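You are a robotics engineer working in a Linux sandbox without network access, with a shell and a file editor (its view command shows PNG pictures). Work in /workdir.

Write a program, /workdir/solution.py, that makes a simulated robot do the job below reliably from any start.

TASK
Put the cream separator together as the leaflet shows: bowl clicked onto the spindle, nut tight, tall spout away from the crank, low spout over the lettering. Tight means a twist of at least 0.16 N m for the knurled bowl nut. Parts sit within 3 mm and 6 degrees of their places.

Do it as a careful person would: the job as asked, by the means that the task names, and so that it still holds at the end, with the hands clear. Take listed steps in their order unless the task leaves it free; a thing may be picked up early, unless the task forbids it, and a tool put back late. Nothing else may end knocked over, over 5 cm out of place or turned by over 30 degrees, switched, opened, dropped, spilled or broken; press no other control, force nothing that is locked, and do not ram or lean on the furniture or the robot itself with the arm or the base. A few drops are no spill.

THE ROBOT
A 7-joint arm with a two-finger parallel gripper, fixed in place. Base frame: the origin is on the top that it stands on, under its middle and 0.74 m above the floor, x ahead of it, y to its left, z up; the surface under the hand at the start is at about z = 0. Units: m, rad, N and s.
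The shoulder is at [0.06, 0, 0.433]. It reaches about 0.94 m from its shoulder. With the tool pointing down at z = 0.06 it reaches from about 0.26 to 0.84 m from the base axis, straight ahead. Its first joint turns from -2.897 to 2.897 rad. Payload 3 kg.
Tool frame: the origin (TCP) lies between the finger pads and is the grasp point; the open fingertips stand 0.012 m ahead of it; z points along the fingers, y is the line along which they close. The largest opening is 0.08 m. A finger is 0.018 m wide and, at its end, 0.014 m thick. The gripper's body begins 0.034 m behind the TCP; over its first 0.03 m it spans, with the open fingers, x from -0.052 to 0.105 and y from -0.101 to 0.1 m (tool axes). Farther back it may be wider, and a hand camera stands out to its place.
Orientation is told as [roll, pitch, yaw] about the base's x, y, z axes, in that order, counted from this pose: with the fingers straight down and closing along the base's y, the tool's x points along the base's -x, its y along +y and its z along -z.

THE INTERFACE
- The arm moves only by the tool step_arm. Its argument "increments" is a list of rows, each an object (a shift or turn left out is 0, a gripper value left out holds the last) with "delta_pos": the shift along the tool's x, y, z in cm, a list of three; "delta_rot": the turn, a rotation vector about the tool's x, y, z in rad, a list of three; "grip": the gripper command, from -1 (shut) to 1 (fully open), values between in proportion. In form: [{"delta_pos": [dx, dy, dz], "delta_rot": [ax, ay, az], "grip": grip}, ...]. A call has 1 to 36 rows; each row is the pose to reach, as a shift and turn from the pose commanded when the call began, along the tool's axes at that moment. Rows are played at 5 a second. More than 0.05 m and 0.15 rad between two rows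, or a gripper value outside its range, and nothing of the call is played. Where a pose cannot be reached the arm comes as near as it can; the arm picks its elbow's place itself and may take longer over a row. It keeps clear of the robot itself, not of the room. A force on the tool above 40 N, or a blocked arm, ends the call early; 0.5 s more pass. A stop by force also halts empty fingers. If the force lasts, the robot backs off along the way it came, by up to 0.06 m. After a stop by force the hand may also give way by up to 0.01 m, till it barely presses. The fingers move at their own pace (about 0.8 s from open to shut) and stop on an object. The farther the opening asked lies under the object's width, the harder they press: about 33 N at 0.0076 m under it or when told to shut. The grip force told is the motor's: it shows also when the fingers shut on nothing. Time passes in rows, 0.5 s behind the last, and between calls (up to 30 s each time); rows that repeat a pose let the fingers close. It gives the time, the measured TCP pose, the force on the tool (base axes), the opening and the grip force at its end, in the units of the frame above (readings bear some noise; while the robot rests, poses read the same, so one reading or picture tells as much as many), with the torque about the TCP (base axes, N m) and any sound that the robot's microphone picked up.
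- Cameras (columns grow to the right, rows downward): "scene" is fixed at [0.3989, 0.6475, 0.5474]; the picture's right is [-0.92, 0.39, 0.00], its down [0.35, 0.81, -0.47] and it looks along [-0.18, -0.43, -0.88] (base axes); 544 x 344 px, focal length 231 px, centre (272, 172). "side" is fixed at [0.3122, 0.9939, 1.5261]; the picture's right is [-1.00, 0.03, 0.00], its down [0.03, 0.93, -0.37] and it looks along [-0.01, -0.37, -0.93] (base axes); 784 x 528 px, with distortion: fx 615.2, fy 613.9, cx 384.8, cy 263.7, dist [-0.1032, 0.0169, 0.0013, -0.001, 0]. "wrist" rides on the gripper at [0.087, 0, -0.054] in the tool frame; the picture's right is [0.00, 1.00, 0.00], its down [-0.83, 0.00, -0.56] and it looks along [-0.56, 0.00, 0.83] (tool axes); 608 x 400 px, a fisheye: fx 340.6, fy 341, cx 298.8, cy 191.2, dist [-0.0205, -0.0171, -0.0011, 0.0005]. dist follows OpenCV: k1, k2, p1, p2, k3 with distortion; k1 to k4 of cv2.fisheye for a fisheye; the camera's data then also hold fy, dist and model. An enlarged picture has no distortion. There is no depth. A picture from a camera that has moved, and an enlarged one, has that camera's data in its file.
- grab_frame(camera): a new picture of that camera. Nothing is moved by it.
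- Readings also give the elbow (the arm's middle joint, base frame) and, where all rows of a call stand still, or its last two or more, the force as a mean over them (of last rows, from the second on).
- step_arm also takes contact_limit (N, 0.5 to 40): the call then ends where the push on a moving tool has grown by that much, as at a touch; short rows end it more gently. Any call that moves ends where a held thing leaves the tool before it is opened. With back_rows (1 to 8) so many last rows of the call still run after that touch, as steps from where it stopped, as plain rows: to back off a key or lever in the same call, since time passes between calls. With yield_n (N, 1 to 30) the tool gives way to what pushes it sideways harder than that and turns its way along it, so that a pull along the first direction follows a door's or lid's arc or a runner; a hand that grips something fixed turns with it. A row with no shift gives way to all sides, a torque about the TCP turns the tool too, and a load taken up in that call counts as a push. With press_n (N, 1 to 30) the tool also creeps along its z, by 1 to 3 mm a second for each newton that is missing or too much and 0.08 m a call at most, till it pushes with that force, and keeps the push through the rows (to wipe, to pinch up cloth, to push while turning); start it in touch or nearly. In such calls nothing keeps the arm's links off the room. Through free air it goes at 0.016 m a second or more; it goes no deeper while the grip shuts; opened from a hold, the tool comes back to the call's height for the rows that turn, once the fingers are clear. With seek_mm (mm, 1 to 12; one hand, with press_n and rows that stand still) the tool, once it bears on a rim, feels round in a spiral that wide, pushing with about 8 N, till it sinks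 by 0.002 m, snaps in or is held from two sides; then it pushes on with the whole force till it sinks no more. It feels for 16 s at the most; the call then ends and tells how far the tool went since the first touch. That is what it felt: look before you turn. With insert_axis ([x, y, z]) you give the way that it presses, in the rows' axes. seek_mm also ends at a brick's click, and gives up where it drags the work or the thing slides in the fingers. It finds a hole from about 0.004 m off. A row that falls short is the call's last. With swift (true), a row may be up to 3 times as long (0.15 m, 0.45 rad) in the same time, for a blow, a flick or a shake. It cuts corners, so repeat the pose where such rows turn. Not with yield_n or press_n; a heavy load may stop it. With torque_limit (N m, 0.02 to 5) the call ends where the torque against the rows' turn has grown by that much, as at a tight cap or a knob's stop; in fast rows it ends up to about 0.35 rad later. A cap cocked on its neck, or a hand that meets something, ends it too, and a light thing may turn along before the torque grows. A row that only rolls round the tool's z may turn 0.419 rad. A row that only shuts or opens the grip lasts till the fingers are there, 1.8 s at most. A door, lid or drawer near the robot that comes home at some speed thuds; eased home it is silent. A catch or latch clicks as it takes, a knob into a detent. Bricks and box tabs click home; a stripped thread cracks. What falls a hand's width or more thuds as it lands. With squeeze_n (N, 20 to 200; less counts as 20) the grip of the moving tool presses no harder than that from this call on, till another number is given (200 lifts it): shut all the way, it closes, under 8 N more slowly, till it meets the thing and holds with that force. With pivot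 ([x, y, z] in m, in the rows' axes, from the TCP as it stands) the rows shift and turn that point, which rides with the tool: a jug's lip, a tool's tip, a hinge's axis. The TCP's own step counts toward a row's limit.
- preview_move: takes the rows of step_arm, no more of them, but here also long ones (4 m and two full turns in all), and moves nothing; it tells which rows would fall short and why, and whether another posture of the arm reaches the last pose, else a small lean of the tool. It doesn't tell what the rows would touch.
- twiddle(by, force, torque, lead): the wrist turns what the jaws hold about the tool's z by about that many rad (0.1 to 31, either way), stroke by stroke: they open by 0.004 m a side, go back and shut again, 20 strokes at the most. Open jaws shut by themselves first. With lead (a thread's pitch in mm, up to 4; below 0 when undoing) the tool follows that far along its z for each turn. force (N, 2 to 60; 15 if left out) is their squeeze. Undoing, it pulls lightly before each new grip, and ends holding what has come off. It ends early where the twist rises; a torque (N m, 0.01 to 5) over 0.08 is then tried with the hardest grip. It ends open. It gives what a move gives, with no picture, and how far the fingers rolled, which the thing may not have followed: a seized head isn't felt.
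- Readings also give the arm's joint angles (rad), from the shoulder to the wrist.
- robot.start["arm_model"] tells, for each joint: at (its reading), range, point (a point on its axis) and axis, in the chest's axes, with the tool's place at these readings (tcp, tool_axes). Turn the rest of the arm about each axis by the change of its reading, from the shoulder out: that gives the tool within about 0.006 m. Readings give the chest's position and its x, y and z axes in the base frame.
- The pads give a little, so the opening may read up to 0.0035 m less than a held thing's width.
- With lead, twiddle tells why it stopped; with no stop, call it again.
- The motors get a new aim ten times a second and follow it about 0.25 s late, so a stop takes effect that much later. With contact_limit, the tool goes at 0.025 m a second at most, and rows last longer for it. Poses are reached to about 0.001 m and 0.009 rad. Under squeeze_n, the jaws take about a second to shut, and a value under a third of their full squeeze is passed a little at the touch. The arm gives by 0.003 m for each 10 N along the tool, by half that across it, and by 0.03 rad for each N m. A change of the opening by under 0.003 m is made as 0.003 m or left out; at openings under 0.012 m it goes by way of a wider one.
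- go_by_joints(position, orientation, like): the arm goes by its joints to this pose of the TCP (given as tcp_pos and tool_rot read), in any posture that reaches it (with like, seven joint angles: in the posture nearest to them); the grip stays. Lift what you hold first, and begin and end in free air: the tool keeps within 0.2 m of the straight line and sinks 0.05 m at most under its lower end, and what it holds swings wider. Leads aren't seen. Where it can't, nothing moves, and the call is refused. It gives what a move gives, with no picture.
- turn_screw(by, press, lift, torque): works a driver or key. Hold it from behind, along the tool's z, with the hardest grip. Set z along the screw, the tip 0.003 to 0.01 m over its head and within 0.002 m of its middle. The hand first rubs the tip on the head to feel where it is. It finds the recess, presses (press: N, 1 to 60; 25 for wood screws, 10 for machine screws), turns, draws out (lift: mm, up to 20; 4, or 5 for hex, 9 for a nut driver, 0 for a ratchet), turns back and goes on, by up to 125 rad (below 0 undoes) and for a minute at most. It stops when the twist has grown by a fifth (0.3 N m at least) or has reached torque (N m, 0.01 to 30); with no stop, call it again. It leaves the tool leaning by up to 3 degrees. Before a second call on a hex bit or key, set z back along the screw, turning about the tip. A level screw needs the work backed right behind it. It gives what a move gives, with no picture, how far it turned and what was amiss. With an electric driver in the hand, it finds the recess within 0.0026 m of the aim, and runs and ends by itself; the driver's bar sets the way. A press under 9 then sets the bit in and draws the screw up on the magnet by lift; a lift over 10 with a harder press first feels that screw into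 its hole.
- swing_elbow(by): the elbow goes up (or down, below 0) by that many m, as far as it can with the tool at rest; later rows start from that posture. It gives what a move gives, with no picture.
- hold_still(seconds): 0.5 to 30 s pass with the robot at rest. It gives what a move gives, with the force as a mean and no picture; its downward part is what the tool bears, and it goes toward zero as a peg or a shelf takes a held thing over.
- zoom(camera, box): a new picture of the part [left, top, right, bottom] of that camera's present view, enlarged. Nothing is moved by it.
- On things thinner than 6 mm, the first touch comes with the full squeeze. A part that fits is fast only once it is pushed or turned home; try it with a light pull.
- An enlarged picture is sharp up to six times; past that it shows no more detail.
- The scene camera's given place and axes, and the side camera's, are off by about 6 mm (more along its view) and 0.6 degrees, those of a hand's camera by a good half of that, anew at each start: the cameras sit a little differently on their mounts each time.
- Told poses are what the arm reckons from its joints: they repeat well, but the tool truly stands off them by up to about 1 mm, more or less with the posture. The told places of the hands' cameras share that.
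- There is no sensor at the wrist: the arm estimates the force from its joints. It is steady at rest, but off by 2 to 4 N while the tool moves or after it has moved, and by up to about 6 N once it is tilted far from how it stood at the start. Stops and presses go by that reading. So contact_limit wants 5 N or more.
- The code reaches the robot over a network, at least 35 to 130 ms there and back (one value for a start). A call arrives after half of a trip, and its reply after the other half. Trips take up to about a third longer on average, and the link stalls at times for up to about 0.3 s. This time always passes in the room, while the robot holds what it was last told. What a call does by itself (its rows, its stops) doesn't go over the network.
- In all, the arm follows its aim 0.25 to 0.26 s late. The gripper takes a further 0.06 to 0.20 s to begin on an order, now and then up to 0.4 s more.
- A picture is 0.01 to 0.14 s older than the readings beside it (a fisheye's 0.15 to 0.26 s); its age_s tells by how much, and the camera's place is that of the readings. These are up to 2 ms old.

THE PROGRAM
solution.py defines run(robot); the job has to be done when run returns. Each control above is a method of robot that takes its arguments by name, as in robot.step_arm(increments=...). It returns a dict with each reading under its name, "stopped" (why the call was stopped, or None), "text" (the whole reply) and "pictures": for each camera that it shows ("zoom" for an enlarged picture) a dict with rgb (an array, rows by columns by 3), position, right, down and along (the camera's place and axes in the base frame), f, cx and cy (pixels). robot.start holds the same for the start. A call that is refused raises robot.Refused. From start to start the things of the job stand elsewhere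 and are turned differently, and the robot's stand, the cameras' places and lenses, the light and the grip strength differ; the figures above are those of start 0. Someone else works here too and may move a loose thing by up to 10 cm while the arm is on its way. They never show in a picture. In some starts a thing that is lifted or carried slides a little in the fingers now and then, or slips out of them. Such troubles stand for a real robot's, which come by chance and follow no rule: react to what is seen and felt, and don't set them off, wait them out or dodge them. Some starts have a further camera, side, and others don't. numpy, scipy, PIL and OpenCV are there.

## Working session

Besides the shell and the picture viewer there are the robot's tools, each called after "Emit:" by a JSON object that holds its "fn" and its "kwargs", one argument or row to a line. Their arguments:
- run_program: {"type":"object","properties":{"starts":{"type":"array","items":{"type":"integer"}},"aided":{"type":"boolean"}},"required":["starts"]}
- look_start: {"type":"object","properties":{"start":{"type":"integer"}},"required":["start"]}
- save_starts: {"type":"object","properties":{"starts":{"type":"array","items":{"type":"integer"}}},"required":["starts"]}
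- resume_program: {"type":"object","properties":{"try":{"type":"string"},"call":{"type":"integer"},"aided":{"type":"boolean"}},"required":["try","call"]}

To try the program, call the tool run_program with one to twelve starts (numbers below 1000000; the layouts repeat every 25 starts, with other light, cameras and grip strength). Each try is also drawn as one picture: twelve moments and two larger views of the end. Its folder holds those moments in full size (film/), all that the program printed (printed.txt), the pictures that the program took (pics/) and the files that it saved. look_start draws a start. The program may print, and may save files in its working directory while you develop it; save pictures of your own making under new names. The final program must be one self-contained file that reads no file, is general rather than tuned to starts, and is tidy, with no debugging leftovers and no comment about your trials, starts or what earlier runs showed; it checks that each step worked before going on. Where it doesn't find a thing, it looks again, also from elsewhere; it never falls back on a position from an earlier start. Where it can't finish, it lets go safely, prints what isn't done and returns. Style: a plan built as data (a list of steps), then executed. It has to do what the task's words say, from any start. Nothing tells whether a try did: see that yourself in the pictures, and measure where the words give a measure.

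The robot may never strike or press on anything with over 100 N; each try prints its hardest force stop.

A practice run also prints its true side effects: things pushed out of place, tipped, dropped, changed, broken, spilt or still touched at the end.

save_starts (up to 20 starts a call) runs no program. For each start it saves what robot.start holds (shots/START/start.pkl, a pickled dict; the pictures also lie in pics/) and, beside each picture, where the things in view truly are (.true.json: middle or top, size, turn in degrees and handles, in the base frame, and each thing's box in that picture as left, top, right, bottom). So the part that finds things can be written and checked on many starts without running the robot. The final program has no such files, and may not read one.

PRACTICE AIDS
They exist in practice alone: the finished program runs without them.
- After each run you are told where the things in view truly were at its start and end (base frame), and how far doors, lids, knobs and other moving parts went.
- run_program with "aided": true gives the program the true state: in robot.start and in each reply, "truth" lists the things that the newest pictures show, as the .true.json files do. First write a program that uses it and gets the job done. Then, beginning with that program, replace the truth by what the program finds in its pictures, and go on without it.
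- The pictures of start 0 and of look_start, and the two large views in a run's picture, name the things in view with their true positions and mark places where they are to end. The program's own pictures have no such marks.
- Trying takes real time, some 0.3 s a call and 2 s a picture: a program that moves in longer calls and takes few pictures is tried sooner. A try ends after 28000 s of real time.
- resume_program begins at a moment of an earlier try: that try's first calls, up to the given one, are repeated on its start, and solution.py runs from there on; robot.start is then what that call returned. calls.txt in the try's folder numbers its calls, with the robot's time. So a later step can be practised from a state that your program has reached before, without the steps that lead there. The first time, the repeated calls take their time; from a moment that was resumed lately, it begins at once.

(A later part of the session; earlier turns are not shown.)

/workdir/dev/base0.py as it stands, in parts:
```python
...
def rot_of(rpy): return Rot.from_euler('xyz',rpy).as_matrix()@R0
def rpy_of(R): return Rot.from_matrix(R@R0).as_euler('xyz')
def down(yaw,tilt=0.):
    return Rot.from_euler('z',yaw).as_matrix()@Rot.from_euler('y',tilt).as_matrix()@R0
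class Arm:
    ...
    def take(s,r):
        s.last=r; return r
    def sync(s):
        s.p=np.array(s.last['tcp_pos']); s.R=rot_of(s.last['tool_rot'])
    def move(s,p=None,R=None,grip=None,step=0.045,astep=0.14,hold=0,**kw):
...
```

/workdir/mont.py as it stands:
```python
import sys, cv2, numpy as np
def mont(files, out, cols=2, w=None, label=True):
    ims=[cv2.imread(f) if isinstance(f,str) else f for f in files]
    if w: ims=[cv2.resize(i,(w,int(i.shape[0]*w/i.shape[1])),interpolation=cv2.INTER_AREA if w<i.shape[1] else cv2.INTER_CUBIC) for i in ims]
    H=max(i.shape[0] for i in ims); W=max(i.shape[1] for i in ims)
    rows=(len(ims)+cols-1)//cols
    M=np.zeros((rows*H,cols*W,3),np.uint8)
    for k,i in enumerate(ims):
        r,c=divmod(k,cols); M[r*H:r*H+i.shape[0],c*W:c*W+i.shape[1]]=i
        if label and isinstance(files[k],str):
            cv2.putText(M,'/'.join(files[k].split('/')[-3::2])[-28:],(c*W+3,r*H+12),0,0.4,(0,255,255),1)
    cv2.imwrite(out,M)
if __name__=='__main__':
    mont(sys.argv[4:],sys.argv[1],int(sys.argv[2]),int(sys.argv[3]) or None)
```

View /workdir/tmp/a.png

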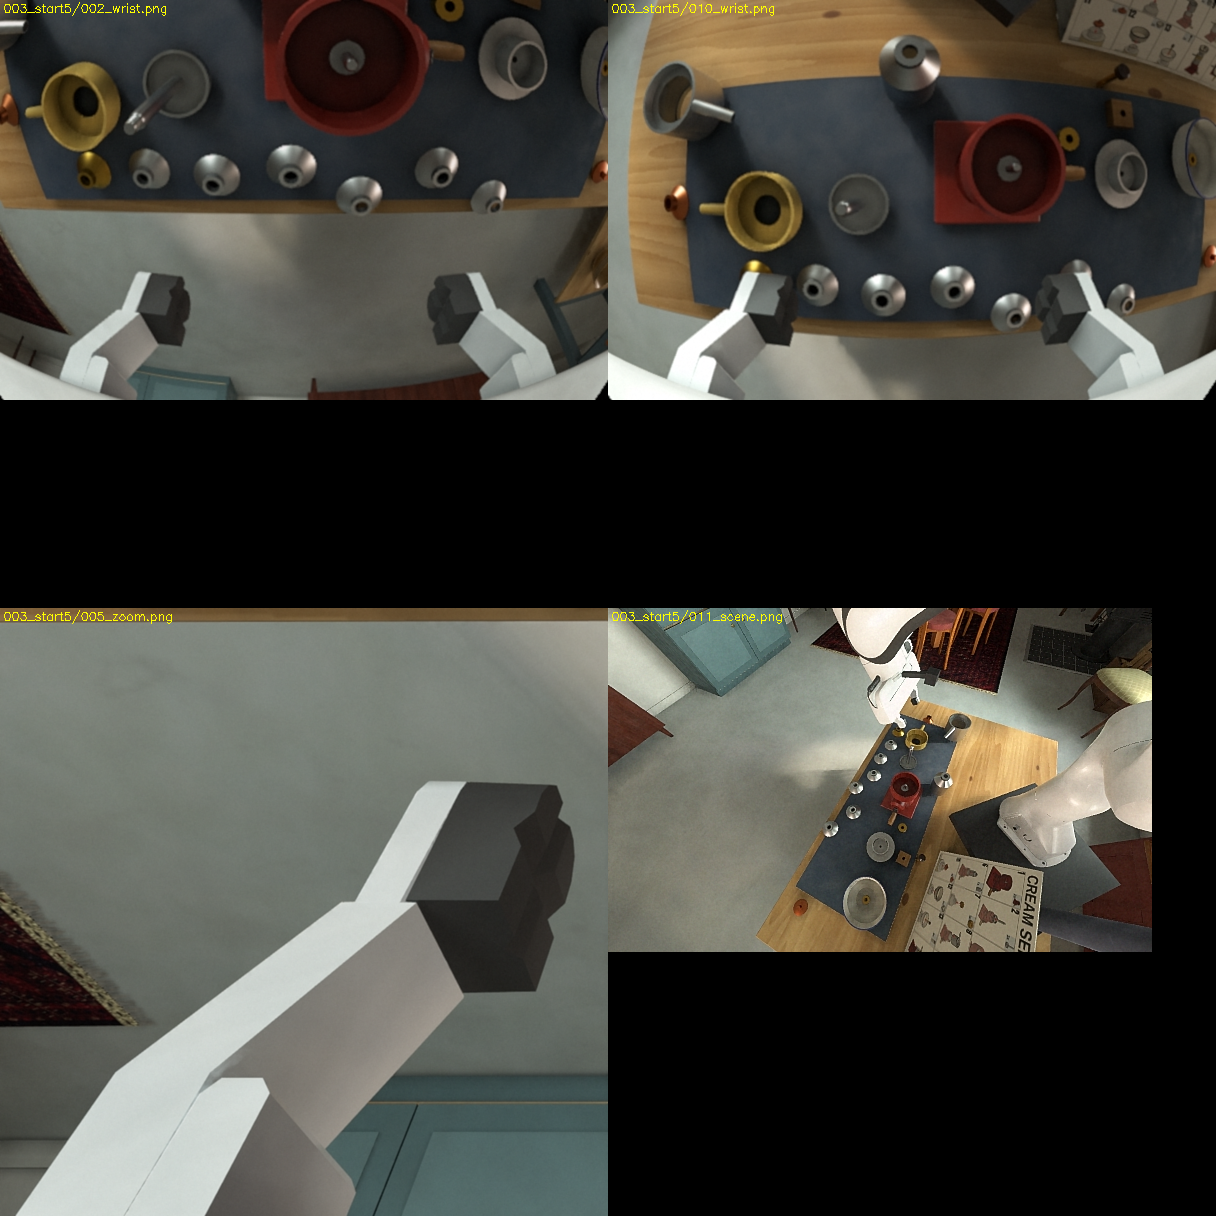

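```bash
cd /workdir; cat > dev/cam0.py <<'E'
import cv2
CAM_AT=np.array([0.087,0,-0.054])
class Cam:
    def __init__(s,d):
        s.d=d; s.p=np.array(d['position'],float)
        M=np.array([d['right'],d['down'],d['along']],float).T
        u,_,vt=np.linalg.svd(M); s.R=u@vt
        s.f=d['f']; s.fy=d.get('fy',d['f']); s.c=np.array([d['cx'],d['cy']]); s.model=d.get('model'); s.k=d.get('dist'); s.rgb=d.get('rgb')
    def px(s,P):
        q=(np.asarray(P,float)-s.p)@s.R
        x=q[...,:2]/np.maximum(q[...,2:],1e-6)
        if s.model=='fisheye':
            r=np.linalg.norm(q[...,:2],axis=-1,keepdims=True)+1e-12; t=np.arctan2(r,q[...,2:]); k=s.k
            x=q[...,:2]/r*t*(1+k[0]*t**2+k[1]*t**4+k[2]*t**6+k[3]*t**8)
        elif s.model=='radial':
            k=s.k; r2=(x**2).sum(-1,keepdims=True); X=x[...,:1]; Y=x[...,1:]
            x=x*(1+k[0]*r2+k[1]*r2**2+k[4]*r2**3)+np.concatenate([2*k[2]*X*Y+k[3]*(r2+2*X*X),k[2]*(r2+2*Y*Y)+2*k[3]*X*Y],-1)
        return x*[s.f,s.fy]+s.c
    def ray(s,uv):
        x=(np.asarray(uv,float)-s.c)/[s.f,s.fy]
        if s.model=='fisheye':
            r=np.linalg.norm(x,axis=-1,keepdims=True)+1e-12; t=r.copy(); k=s.k
            for _ in range(12): t=r/(1+k[0]*t**2+k[1]*t**4+k[2]*t**6+k[3]*t**8)
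            q=np.concatenate([x/r*np.sin(t),np.cos(t)],-1)
        else:
            q=np.concatenate([x,np.ones_like(x[...,:1])],-1); q/=np.linalg.norm(q,axis=-1,keepdims=True)
        return q@s.R.T
    def on_z(s,uv,z):
        d=s.ray(uv); return s.p+d*((z-s.p[2])/d[...,2:])
E
cat > tmp/t.py <<'E'
exec(open('dev/base0.py').read()); exec(open('dev/cam0.py').read())
import json
a=Cam(json.load(open('runs/003_start5/pics/002_wrist.json'))); b=Cam(json.load(open('runs/003_start5/pics/010_wrist.json')))
def tri(cs,uvs):
    A=0;B=0
    for c,uv in zip(cs,uvs):
        d=c.ray(uv); M=np.eye(3)-np.outer(d,d); A=A+M; B=B+M@c.p
    return np.linalg.solve(A,B)
print(tri([a,b],[(350,66),(1016-608,166)]),tri([a,b],[(346,57),(1009-608,168)]),tri([a,b],[(449,8),(1069-608,138)]), b.on_z((1121-608,113),0.03))
E
python3 tmp/t.py
```

```text
[0.28067002 0.32659986 0.13598464] [0.27953852 0.32743003 0.10772649] [0.17317441 0.37086519 0.04369353] [0.06853758 0.41179949 0.03      ]
```

```bash
cd /workdir; cat > dev/e2.py <<'E'
def goto(a,p,R):
    r=a.r.go_by_joints(position=list(map(float,p)),orientation=rpy_of(R).tolist()); a.take(r); a.sync()
def snap(a,P,rad,name,L):
    R=rot_of(a.last['tool_rot']); p=np.array(a.last['tcp_pos'])
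    d=dict(a.r.start['pictures']['wrist']); R00=rot_of(a.r.start['tool_rot']); p00=np.array(a.r.start['tcp_pos'])
    d['position']=p+R@R00.T@(d['position']-p00)
    for k in ('right','down','along'): d[k]=R@R00.T@d[k]
    c=Cam(d); g=np.random.default_rng(0).normal(size=(200,3)); g/=np.linalg.norm(g,axis=1)[:,None]
    uv=c.px(np.array(P)+rad*g); lo=np.clip(uv.min(0),0,[608,400]); hi=np.clip(uv.max(0),0,[608,400])
    r=a.r.zoom(camera='wrist',box=[int(lo[0]),int(lo[1]),int(hi[0]),int(hi[1])])
    L.append(dict(name=name,pic=r['pictures']['zoom'],tcp=p,R=R,P=P))
def run(robot):
    a=Arm(robot); L=[]
    tg=[('dist',[0.64,0.034,0.018],0.036),('top',[0.615,0.212,0.023],0.038),('disc',[0.424,0.403,0.022],0.038),('bottom',[0.431,0.24,0.07],0.078),
        ('low',[0.547,0.138,0.03],0.085),('tall',[0.498,-0.011,0.054],0.09),('hood',[0.275,0.173,0.064],0.07),('house',[0.28,0.327,0.09],0.105),
        ('nut',[0.165,0.375,0.018],0.028),('chamber',[0.138,0.474,0.03],0.06),('stopper',[0.055,0.363,0.04],0.05),('block',[0.069,0.412,0.025],0.04),('tank',[0.005,0.569,0.044],0.08),('float',[0.053,0.773,0.013],0.03)]
    for name,P,rad in tg:
        az=math.atan2(P[1],P[0]); near=np.hypot(P[0],P[1])<0.5
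        views=[(0,0.6,0.0),(1.5,0.0,0.85),(-1.4,-0.3,1.0)]
        if name=='house': views+=[(3.1,0.0,0.9),(3.1,0.4,0.1),(0,0,0.4)]
        for dy,tilt,el in views:
            R=down(az+dy,tilt); h=np.array([math.cos(az+dy),math.sin(az+dy),0])
            d=h*math.sin(el)-np.array([0,0,math.cos(el)])
            zc=0.29 if tilt>0.3 else 0.25
            if name in('stopper','block','tank') : zc+=0.06
            if name=='house': zc+=0.05
            C=np.array(P)-d*(zc-P[2])/math.cos(el); p=C-R@CAM_AT
            if np.hypot(p[0],p[1])<0.27 or np.hypot(p[0],p[1])>0.8: print('skip',name,dy); continue
            ang=math.atan2(p[1],p[0])
            if ang>1.75 and np.hypot(p[0],p[1])<0.6: print('skip leaflet',name,dy); continue
            try:
                a.move([a.p[0],a.p[1],max(a.p[2],0.3)])
                goto(a,[p[0],p[1],max(p[2],0.3)],R); a.move(p,R,hold=1)
                snap(a,P,rad,name,L)
            except Exception as e: print(name,dy,e)
    pickle.dump(L,open('survey.pkl','wb'))
E
cat dev/base0.py dev/cam0.py dev/e2.py > solution.py
```

```text
(no output)
```

Emit:
{"fn": "run_program", "kwargs": {
  "starts": [5]
}}

```text
start 5: the program ran to its end; ended at 239 s after 158 calls; force stops 0; side effects: none; picture: runs/004_start5/film.png
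truly, at the start (base frame, m): copper distributor middle [0.64, 0.034, 0.018], turned 162.0 degrees; skimming disc middle [0.552, 0.276, 0.022], turned 135.0 degrees; skimming disc middle [0.496, 0.346, 0.022], turned 102.0 degrees; skimming disc middle [0.424, 0.403, 0.022], turned 135.0 degrees; skimming disc middle [0.395, 0.492, 0.022], turned 76.0 degrees; skimming disc middle [0.297, 0.53, 0.022], turned 135.0 degrees; skimming disc middle [0.262, 0.63, 0.022], turned 149.0 degrees; brass top disc middle [0.615, 0.212, 0.023], turned 135.0 degrees; bowl hood middle [0.275, 0.173, 0.064], turned 142.0 degrees; tall milk spout middle [0.498, -0.011, 0.054], turned 116.0 degrees; low cream spout middle [0.547, 0.138, 0.031], turned -45.0 degrees; float chamber middle [0.138, 0.474, 0.03], turned -41.0 degrees; copper float middle [0.053, 0.773, 0.013], turned -55.0 degrees; milk tank middle [0.005, 0.569, 0.044], turned 122.0 degrees; tank stopper middle [0.055, 0.363, 0.04], turned 177.0 degrees; bowl bottom middle [0.431, 0.24, 0.073], turned 135.0 degrees
truly, at the end (base frame, m): copper distributor middle [0.64, 0.034, 0.018], turned 162.0 degrees; skimming disc middle [0.552, 0.276, 0.022], turned 135.0 degrees; skimming disc middle [0.496, 0.346, 0.022], turned 102.0 degrees; skimming disc middle [0.424, 0.403, 0.022], turned 135.0 degrees; skimming disc middle [0.395, 0.492, 0.022], turned 76.0 degrees; skimming disc middle [0.297, 0.53, 0.022], turned 135.0 degrees; skimming disc middle [0.262, 0.63, 0.022], turned 149.0 degrees; brass top disc middle [0.615, 0.212, 0.023], turned 135.0 degrees; bowl hood middle [0.275, 0.173, 0.064], turned 142.0 degrees; tall milk spout middle [0.498, -0.011, 0.054], turned 116.0 degrees; low cream spout middle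 [0.547, 0.138, 0.031], turned -45.0 degrees; float chamber middle [0.138, 0.474, 0.03], turned -41.0 degrees; copper float middle [0.053, 0.773, 0.013], turned -55.0 degrees; milk tank middle [0.005, 0.569, 0.044], turned 122.0 degrees; tank stopper middle [0.055, 0.363, 0.04], turned 177.0 degrees; bowl bottom middle [0.431, 0.24, 0.073], turned 135.0 degrees
skip leaflet nut -1.4
skip leaflet chamber -1.4
skip leaflet stopper -1.4
skip leaflet block -1.4
skip float 0
float -1.4 it found no way there; nothing moved
```

```bash
cd /workdir; ls runs/004_start5; python3 - <<'E'
import pickle,cv2,sys
from mont import mont
L=pickle.load(open('runs/004_start5/survey.pkl','rb'))
print([(i,l['name']) for i,l in enumerate(L)])
ims=[]
for i,l in enumerate(L):
    im=l['pic']['rgb'][...,::-1].copy(); cv2.putText(im,f"{i} {l['name']}",(5,25),0,0.9,(0,255,255),2); ims.append(im)
mont(ims[:12],'tmp/a.png',4,390); mont(ims[12:27],'tmp/b.png',4,390); mont(ims[27:],'tmp/c.png',4,390)
E
```

```text
calls.txt
film
film.png
pics
printed.txt
solution.py
survey.pkl
[(0, 'dist'), (1, 'dist'), (2, 'dist'), (3, 'top'), (4, 'top'), (5, 'top'), (6, 'disc'), (7, 'disc'), (8, 'disc'), (9, 'bottom'), (10, 'bottom'), (11, 'bottom'), (12, 'low'), (13, 'low'), (14, 'low'), (15, 'tall'), (16, 'tall'), (17, 'tall'), (18, 'hood'), (19, 'hood'), (20, 'hood'), (21, 'house'), (22, 'house'), (23, 'house'), (24, 'house'), (25, 'house'), (26, 'house'), (27, 'nut'), (28, 'nut'), (29, 'chamber'), (30, 'chamber'), (31, 'stopper'), (32, 'stopper'), (33, 'block'), (34, 'block'), (35, 'tank'), (36, 'tank'), (37, 'tank'), (38, 'float')]
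```

View /workdir/tmp/a.png

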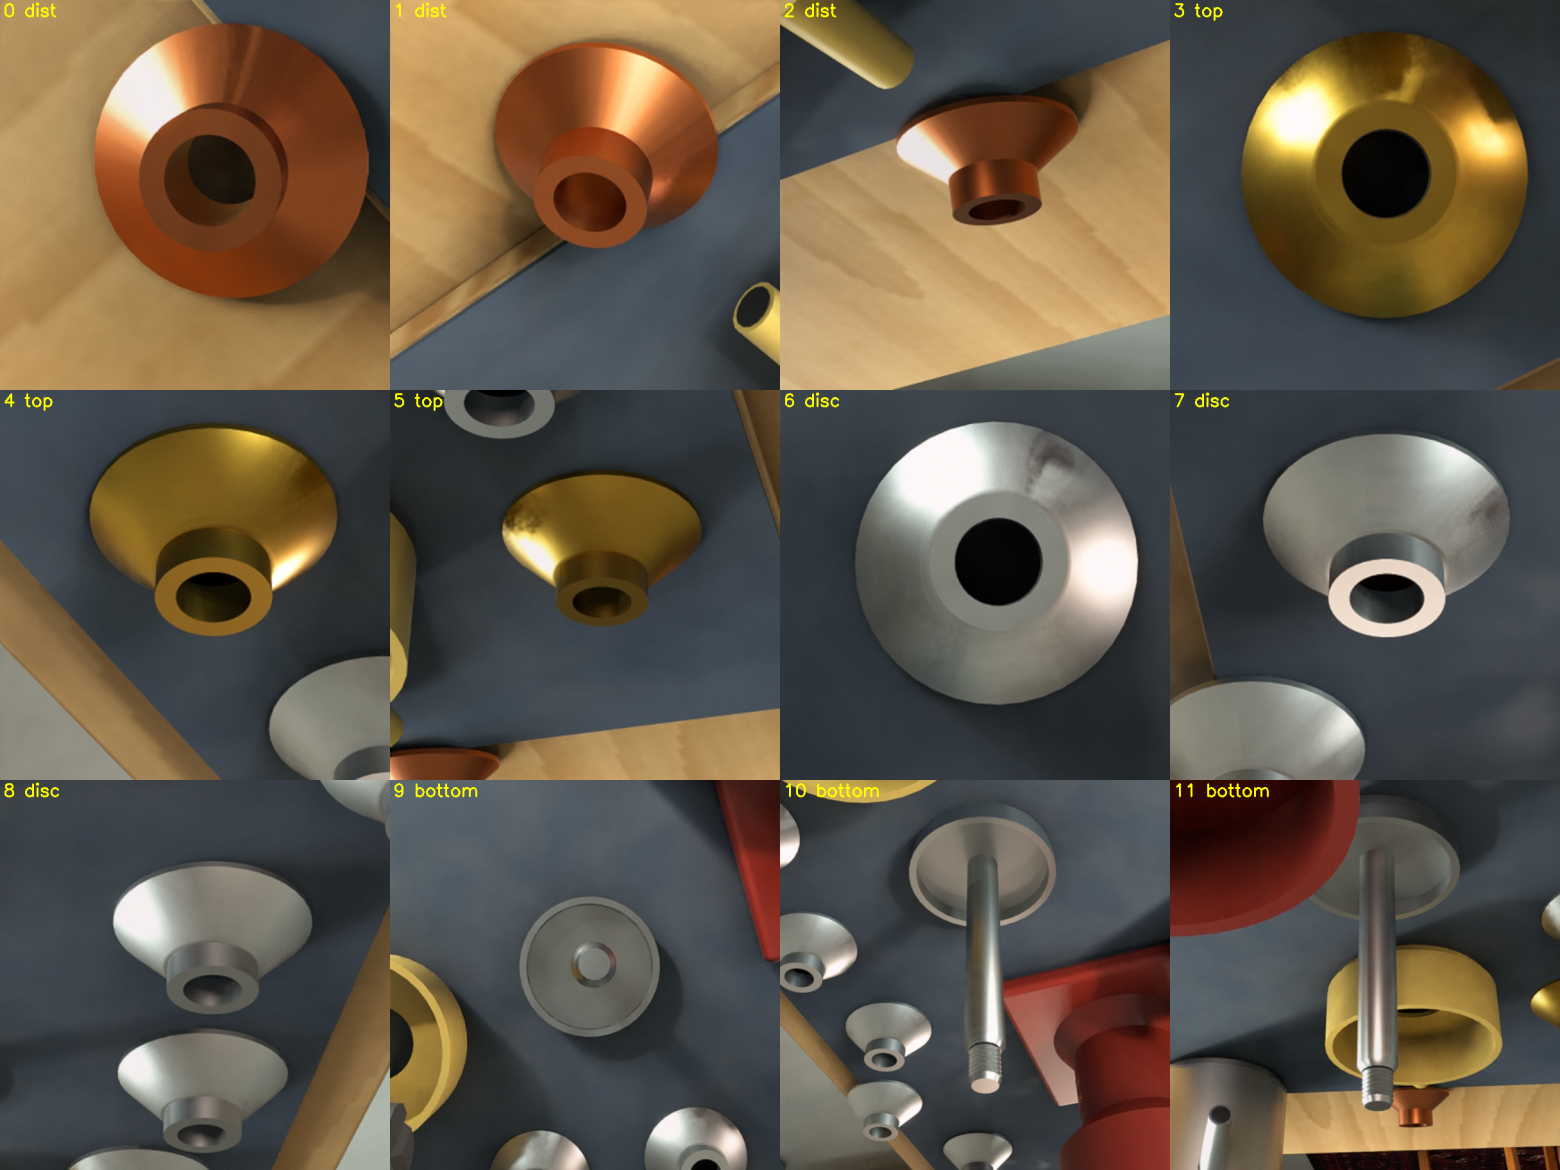

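View /workdir/tmp/b.png

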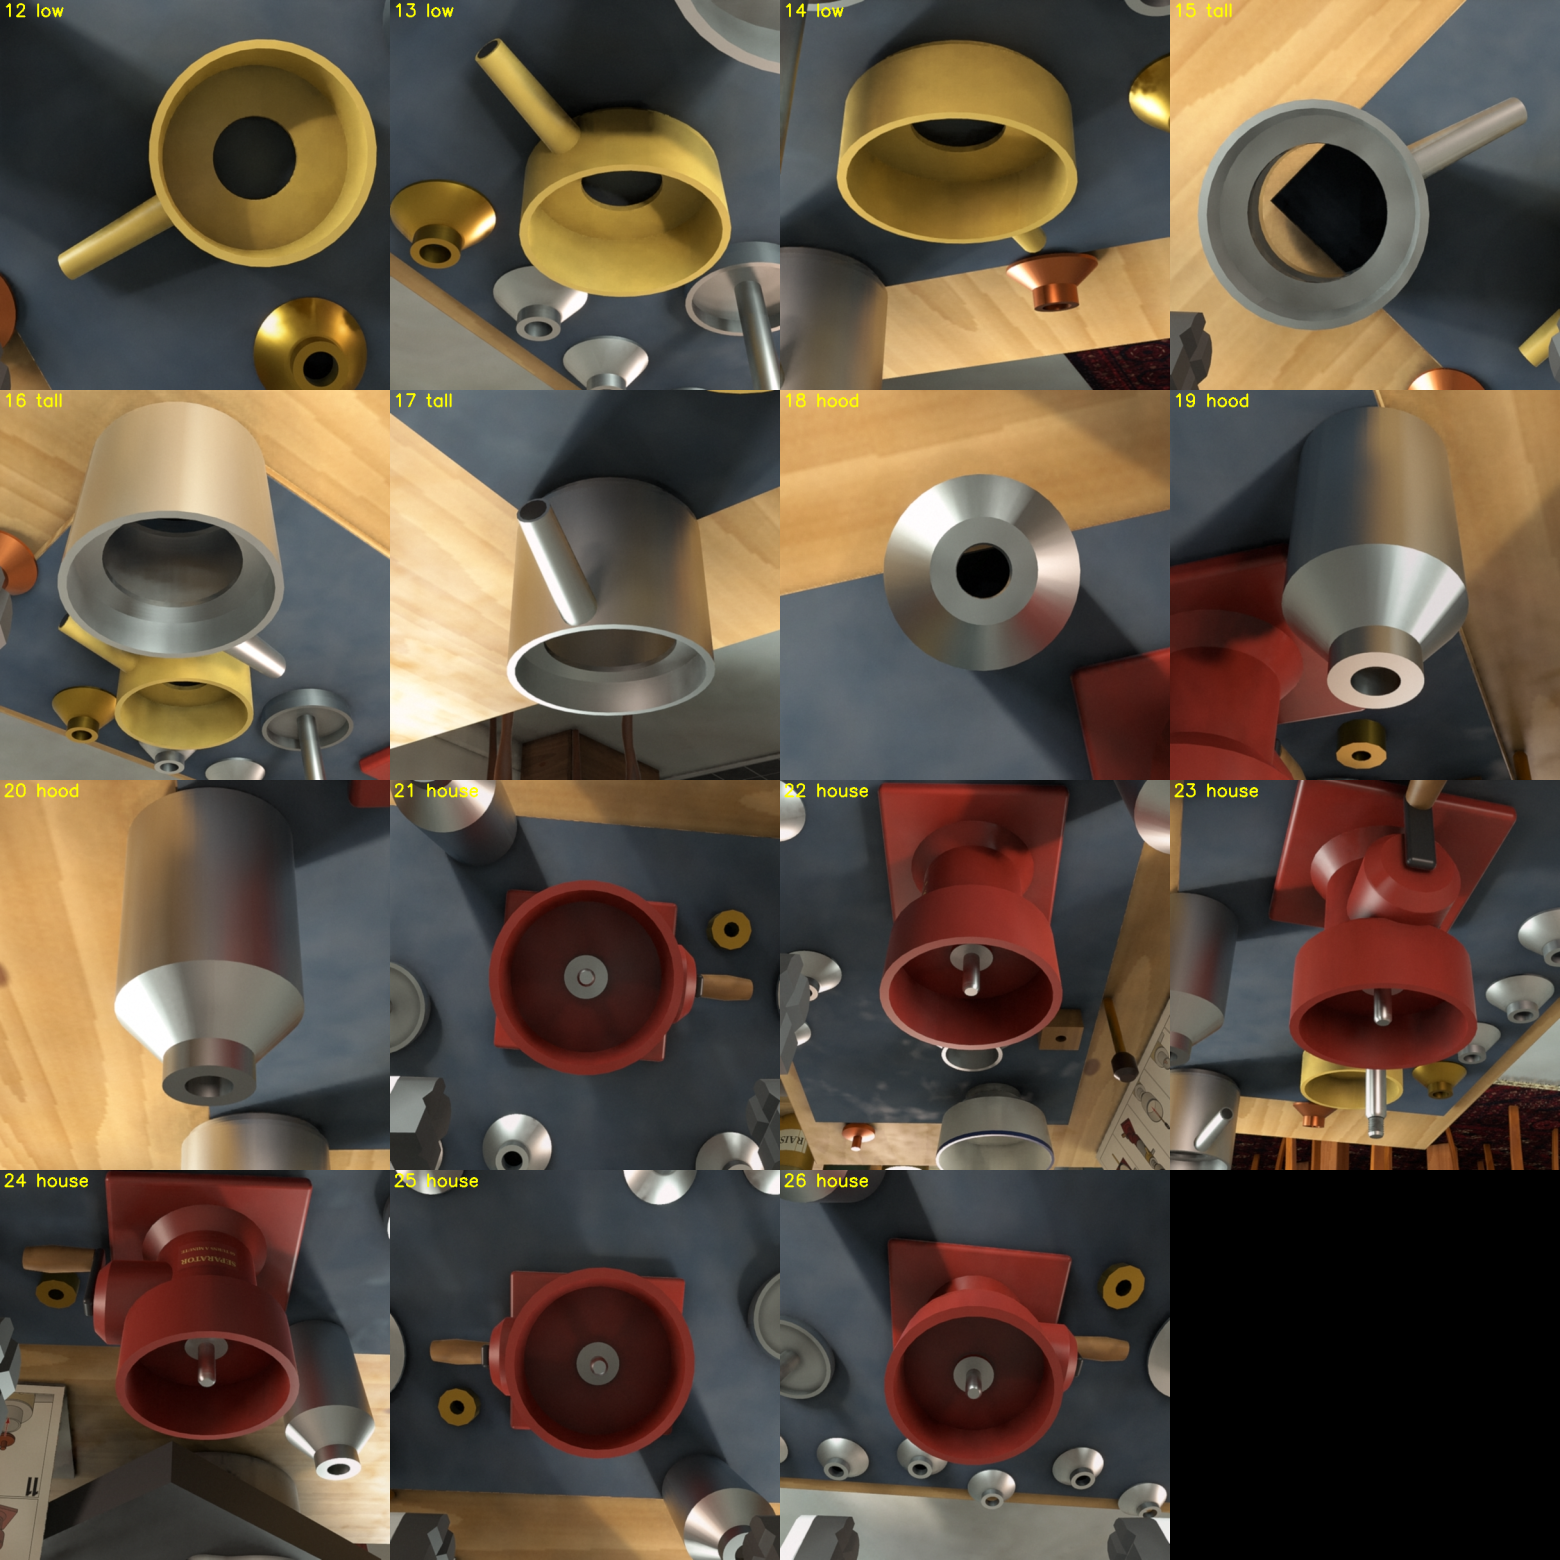

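View /workdir/tmp/c.png

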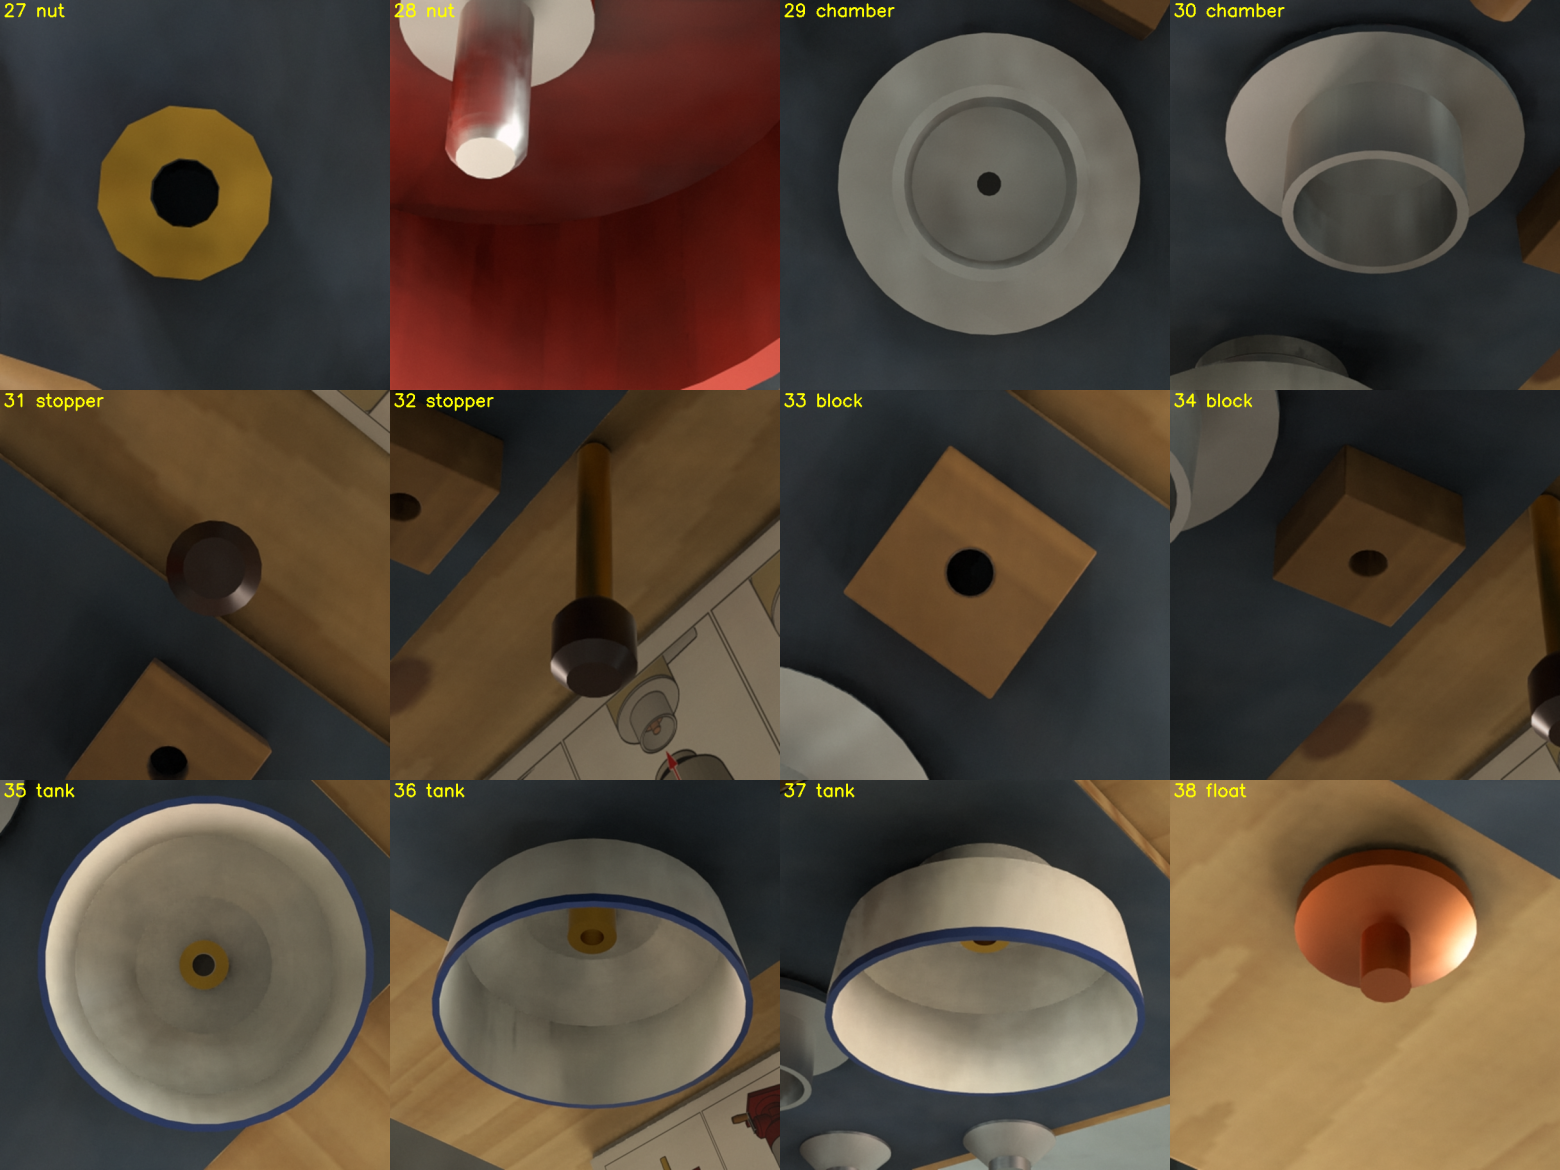

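```bash
cd /workdir; cat > dev/meas.py <<'E'
# dev tool: measure lathe profiles + camera calibration from survey pictures
import sys; sys.path.insert(0,'/workdir')
exec(open('/workdir/dev/base0.py').read()); exec(open('/workdir/dev/cam0.py').read())
from scipy.optimize import least_squares
from mont import mont
def rv(w): return Rot.from_rotvec(w).as_matrix()
def grads(rgb,s=1.0):
    im=cv2.GaussianBlur(np.log(rgb.astype(np.float32)+25),(0,0),s)
    return cv2.Sobel(im,-1,1,0)/8,cv2.Sobel(im,-1,0,1)/8
def hides(prof,P,eye):
    d=eye-P; d/=np.linalg.norm(d,axis=1)[:,None]; hit=np.zeros(len(P),bool)
    for (r0,z0),(r1,z1) in zip(prof[:-1],prof[1:]):
        if abs(z1-z0)<0.02*abs(r1-r0)+1e-9:
            t=((z0+z1)/2-P[:,2])/d[:,2]; r=np.hypot(P[:,0]+t*d[:,0],P[:,1]+t*d[:,1])
            hit|=(t>5e-4)&(r>min(r0,r1))&(r<max(r0,r1))
        else:
            b=(r1-r0)/(z1-z0); a=r0+b*(P[:,2]-z0)
            A=d[:,0]**2+d[:,1]**2-(b*d[:,2])**2; B=P[:,0]*d[:,0]+P[:,1]*d[:,1]-a*b*d[:,2]; C=P[:,0]**2+P[:,1]**2-a*a
            D=B*B-A*C
            for sg in (-1,1):
                t=(-B+sg*np.sqrt(np.maximum(D,0)))/A; z=P[:,2]+t*d[:,2]
                hit|=(D>1e-12)&(t>5e-4)&(z>min(z0,z1))&(z<max(z0,z1))
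    return hit
def pts(prof,S):
    i=S[:,0].astype(int); j=np.minimum(i+1,len(prof)-1); q=prof[i]*(1-S[:,1:2])+prof[j]*S[:,1:2]
    return np.c_[q[:,0]*np.cos(S[:,2]),q[:,0]*np.sin(S[:,2]),q[:,1]]
def samples(prof,eye,skip=()):
    S=[];T=[]
    for i,(r,z) in enumerate(prof):
        if r<1e-4 or i in skip or (i==len(prof)-1 and np.allclose(prof[0],prof[-1],atol=3e-4)): continue
        n=int(np.clip(r*3000,30,100)); ph=np.arange(n)*2*np.pi/n
        S.append(np.c_[np.full(n,i),np.zeros(n),ph]); T.append(np.c_[-np.sin(ph),np.cos(ph),0*ph])
    rho=np.hypot(*eye[:2]); pe=np.arctan2(eye[1],eye[0])
    for i,(a,b) in enumerate(zip(prof[:-1],prof[1:])):
        dr,dz=b-a; L=np.hypot(dr,dz)
        if dz<0.002: continue
        c=(dz*a[0]+dr*(eye[2]-a[1]))/(dz*rho)
        if abs(c)>0.98: continue
        n=int(np.clip(L*500,2,25)); t=(np.arange(n)+.5)/n
        for sg in (-1,1):
            ph=pe+sg*np.arccos(c); S.append(np.c_[np.full(n,i),t,np.full(n,ph)]); T.append(np.tile([dr*np.cos(ph)/L,dr*np.sin(ph)/L,dz/L],(n,1)))
    S=np.concatenate(S);T=np.concatenate(T); P=pts(prof,S)
    ok=~hides(prof,P,eye); return S[ok],T[ok]
def calcam(pic,cal):
    c=Cam(pic); c.p=c.p+c.R@cal[:3]; c.R=c.R@rv(cal[3:6]); return c
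def frame(q): return q[:3],rv([q[3],q[4],0])
def response(G,uv,n,w):
    s=np.arange(-w,w+.01,0.5); X=(uv[:,None,:]+s[None,:,None]*n[:,None,:]).astype(np.float32)
    gx,gy=[cv2.remap(g,X[...,0],X[...,1],cv2.INTER_CUBIC) for g in G]
    m=np.linalg.norm(gx*n[:,None,0,None]+gy*n[:,None,1,None],axis=2); t=np.linalg.norm(-gx*n[:,None,1,None]+gy*n[:,None,0,None],axis=2)
    return s,m,t
def match(G,uv,n,w):
    s,m,t=response(G,uv,n,w)
    pk=np.zeros_like(m,bool); pk[:,1:-1]=(m[:,1:-1]>m[:,:-2])&(m[:,1:-1]>=m[:,2:])
    e=np.maximum(m-1.5*t,0); sc=pk*e/(e+0.03)*np.exp(-0.5*(s/(0.6*w))**2)
    k=np.clip(sc.argmax(1),1,len(s)-2); i=np.arange(len(k)); a,b,c=m[i,k-1],m[i,k],m[i,k+1]
    return s[k]+0.5*np.clip(0.5*(a-c)/np.minimum(a-2*b+c,-1e-9),-1,1),sc[i,k]
def proj(c,prof,q,skip=()):
    o,R=frame(q); S,T=samples(prof,R.T@(c.p-o),skip); P=pts(prof,S)@R.T+o; uv=c.px(P); t=c.px(P+1e-4*T@R.T)-uv
    t/=np.linalg.norm(t,axis=1)[:,None]; n=np.c_[-t[:,1],t[:,0]]; H,W=c.rgb.shape[:2]
    ok=(uv>4).all(1)&(uv<[W-4,H-4]).all(1); return S[ok],uv[ok],n[ok]
def bundle(objs,cal,wins,free_cal=True,free_prof=True,verbose=True):
    # objs: dict(name,prof,q,views,[skip],[freeq])
    for w in wins:
        data=[]
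        for o in objs:
            for v in o['views']:
                if 'G' not in v: v['G']=grads(v['pic']['rgb'])
                c=calcam(v['pic'],cal); S,uv,n=proj(c,o['prof'],o['q'],o.get('skip',()))
                mm=np.linalg.norm(o['q'][:3]-c.p)/c.f*1000
                s,wt=match(v['G'],uv,n,max(2.,w/mm)); ok=wt>0.2
                data.append((o,v,S[ok],(uv+n*s[:,None])[ok],n[ok],wt[ok],mm))
        def unpack(x):
            k=0; c=cal.copy(); out={}
            if free_cal: c=cal+x[:6]*1e-3; k=6
            for o in objs:
                fq=o.get('freeq',[0,1]); q=o['q'].copy(); q[fq]+=x[k:k+len(fq)]*1e-3; k+=len(fq); pr=o['prof']
                if free_prof: pr=pr+x[k:k+pr.size].reshape(-1,2)*1e-3*(pr[:,:1]>0); k+=pr.size
                out[id(o)]=(q,pr)
            return c,out
        def res(x):
            c,out=unpack(x); r=[x*0.01]
            for o,v,S,uv,n,wt,mm in data:
                q,pr=out[id(o)]; oo,R=frame(q); r.append(((calcam(v['pic'],c).px(pts(pr,S)@R.T+oo)-uv)*n).sum(1)*mm*wt)
            if free_prof:
                for o in objs:
                    pr=out[id(o)][1]; r.append((pr-o.setdefault('prof0',o['prof'].copy())).ravel()*60)
                    d0=np.diff(o['prof0'],axis=0); d=np.diff(pr,axis=0); r.append((d*(np.abs(d0)<1e-7)*(pr[1:,:1]*pr[:-1,:1]>0)).ravel()*2000)
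            return np.concatenate(r)
        N=6*free_cal+sum(len(o.get('freeq',[0,1]))+free_prof*o['prof'].size for o in objs)
        x=least_squares(res,np.zeros(N),loss='cauchy',f_scale=max(w/4,0.1),max_nfev=12).x; r=res(x)
        cal,out=unpack(x)
        for o in objs:
            o['q'],o['prof']=out[id(o)]
            pr=o['prof']
            if pr[0,0]==0: pr[0,1]=pr[1,1]
            if pr[-1,0]==0: pr[-1,1]=pr[-2,1]
        if verbose: print('w',w,'n',len(r),'med',np.median(abs(r)).round(3),'cal',(cal*1000).round(2))
    return cal
def draw(o,v,cal):
    c=calcam(v['pic'],cal); im=c.rgb[::,:,::-1].copy(); S,uv,n=proj(c,o['prof'],o['q'],o.get('skip',()))
    for u in uv: cv2.circle(im,(int(u[0]*8),int(u[1]*8)),10,(0,255,0),-1,cv2.LINE_AA,3)
    return im
def hough(o,cal,rmax,zmin,zmax,st=0.25):
    rs=np.arange(1,rmax,st)*1e-3; zs=np.arange(zmin,zmax,st)*1e-3; M=0; oo,R=frame(o['q'])
    for v in o['views']:
        if 'G' not in v: v['G']=grads(v['pic']['rgb'],1.5)
        c=calcam(v['pic'],cal); A=0
        for ph in np.arange(72)*np.pi/36:
            P=np.stack(np.broadcast_arrays(rs[None]*np.cos(ph),rs[None]*np.sin(ph),zs[:,None]),-1)@R.T+oo
            uv=c.px(P); t=c.px(P+1e-4*R@[-np.sin(ph),np.cos(ph),0])-uv; t/=np.linalg.norm(t,axis=2,keepdims=True); uv=uv.astype(np.float32)
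            gx,gy=[cv2.remap(g,uv[...,0],uv[...,1],cv2.INTER_LINEAR) for g in v['G']]
            e=np.maximum(np.linalg.norm(-gx*t[...,1:]+gy*t[...,:1],axis=2)-3*np.linalg.norm(gx*t[...,:1]+gy*t[...,1:],axis=2),0); A=A+e/(e+0.02)/72
        M=M+A/len(o['views'])
    from scipy.ndimage import maximum_filter
    pk=np.argwhere((M==maximum_filter(M,size=(9,5)))); pk=sorted(pk,key=lambda k:-M[tuple(k)])[:14]
    return [(round(rs[j]*1e3,2),round(zs[i]*1e3,2),round(float(M[i,j]),2)) for i,j in pk]
E
cat > tmp/t.py <<'E'
exec(open('dev/meas.py').read())
L=pickle.load(open('runs/004_start5/survey.pkl','rb'))
V=lambda n:[l for l in L if l['name']==n]
mm=lambda a:np.array(a,float)*1e-3
disc=[(26,0),(28,0),(28,1.5),(12.7,14),(12.7,24),(8,24),(8,14),(26,0)]
objs=[dict(name='disc',prof=mm(disc),q=np.array([.424,.403,.01,0,0]),views=V('disc'),skip=(0,6)),
 dict(name='top',prof=mm(disc)+[[0,0]]*4+[[0,0]]*4 if 0 else mm(disc)+np.array([[0,0]]*4+[[0,.001]]*2+[[0,0]]*2),q=np.array([.615,.212,.01,0,0]),views=V('top'),skip=(0,6))]
cal=bundle(objs,np.zeros(6),[5,5,4,3,3,2,2,1.5],free_prof=False)
cal=bundle(objs,cal,[1.5,1,1,.6,.4])
for o in objs: print(o['name'],(o['q']*1000).round(2),(o['prof']*1000).round(2).tolist())
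mont([draw(o,v,cal) for o in objs for v in o['views']],'tmp/a.png',3,350)
np.save('tmp/cal.npy',cal)
E
python3 tmp/t.py
```

```text
w 5 n 740 med 0.696 cal [  2.18  -6.26  -1.94 -18.68 -17.85 -60.8 ]
w 5 n 927 med 0.63 cal [   3.85  -10.51    1.07  -34.91  -33.59 -104.95]
w 4 n 1038 med 0.399 cal [ -3.57  -4.32   7.87 -25.53  -9.31 -69.03]
w 3 n 1098 med 0.269 cal [ -7.56  -0.6    9.98 -18.48   5.69 -34.24]
w 3 n 1141 med 0.281 cal [ -8.69   1.18   9.61 -14.61  11.03 -15.84]
w 2 n 1142 med 0.228 cal [ -9.12   1.34   9.6  -14.74  12.86 -11.03]
w 2 n 1142 med 0.182 cal [ -9.11   1.22   9.71 -15.48  13.31  -8.26]
w 1.5 n 1122 med 0.16 cal [ -9.01   1.04   9.7  -16.21  13.15  -7.57]
w 1.5 n 1209 med 0.065 cal [-5.37  2.7   3.15 -7.72  3.51 -6.75]
w 1 n 1213 med 0.055 cal [-4.6   2.88  1.73 -6.62  1.48 -6.86]
w 1 n 1232 med 0.055 cal [-4.5   2.93  1.59 -6.36  1.2  -6.94]
w 0.6 n 1183 med 0.048 cal [-4.43  2.74  1.39 -6.96  1.02 -7.  ]
w 0.4 n 1149 med 0.038 cal [-4.25  2.46  1.06 -7.68  0.54 -6.77]
disc [423.56 403.05  10.     0.     0.  ] [[26.0, -0.58], [29.02, -0.58], [29.06, 1.21], [12.91, 14.84], [13.08, 23.46], [8.24, 23.47], [8.24, 14.0], [26.0, 0.0]]
top [615.18 212.    10.     0.     0.  ] [[26.0, -0.16], [28.97, -0.16], [29.0, 1.5], [12.94, 14.99], [13.02, 24.73], [8.23, 24.77], [8.23, 14.0], [26.0, 0.0]]
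```

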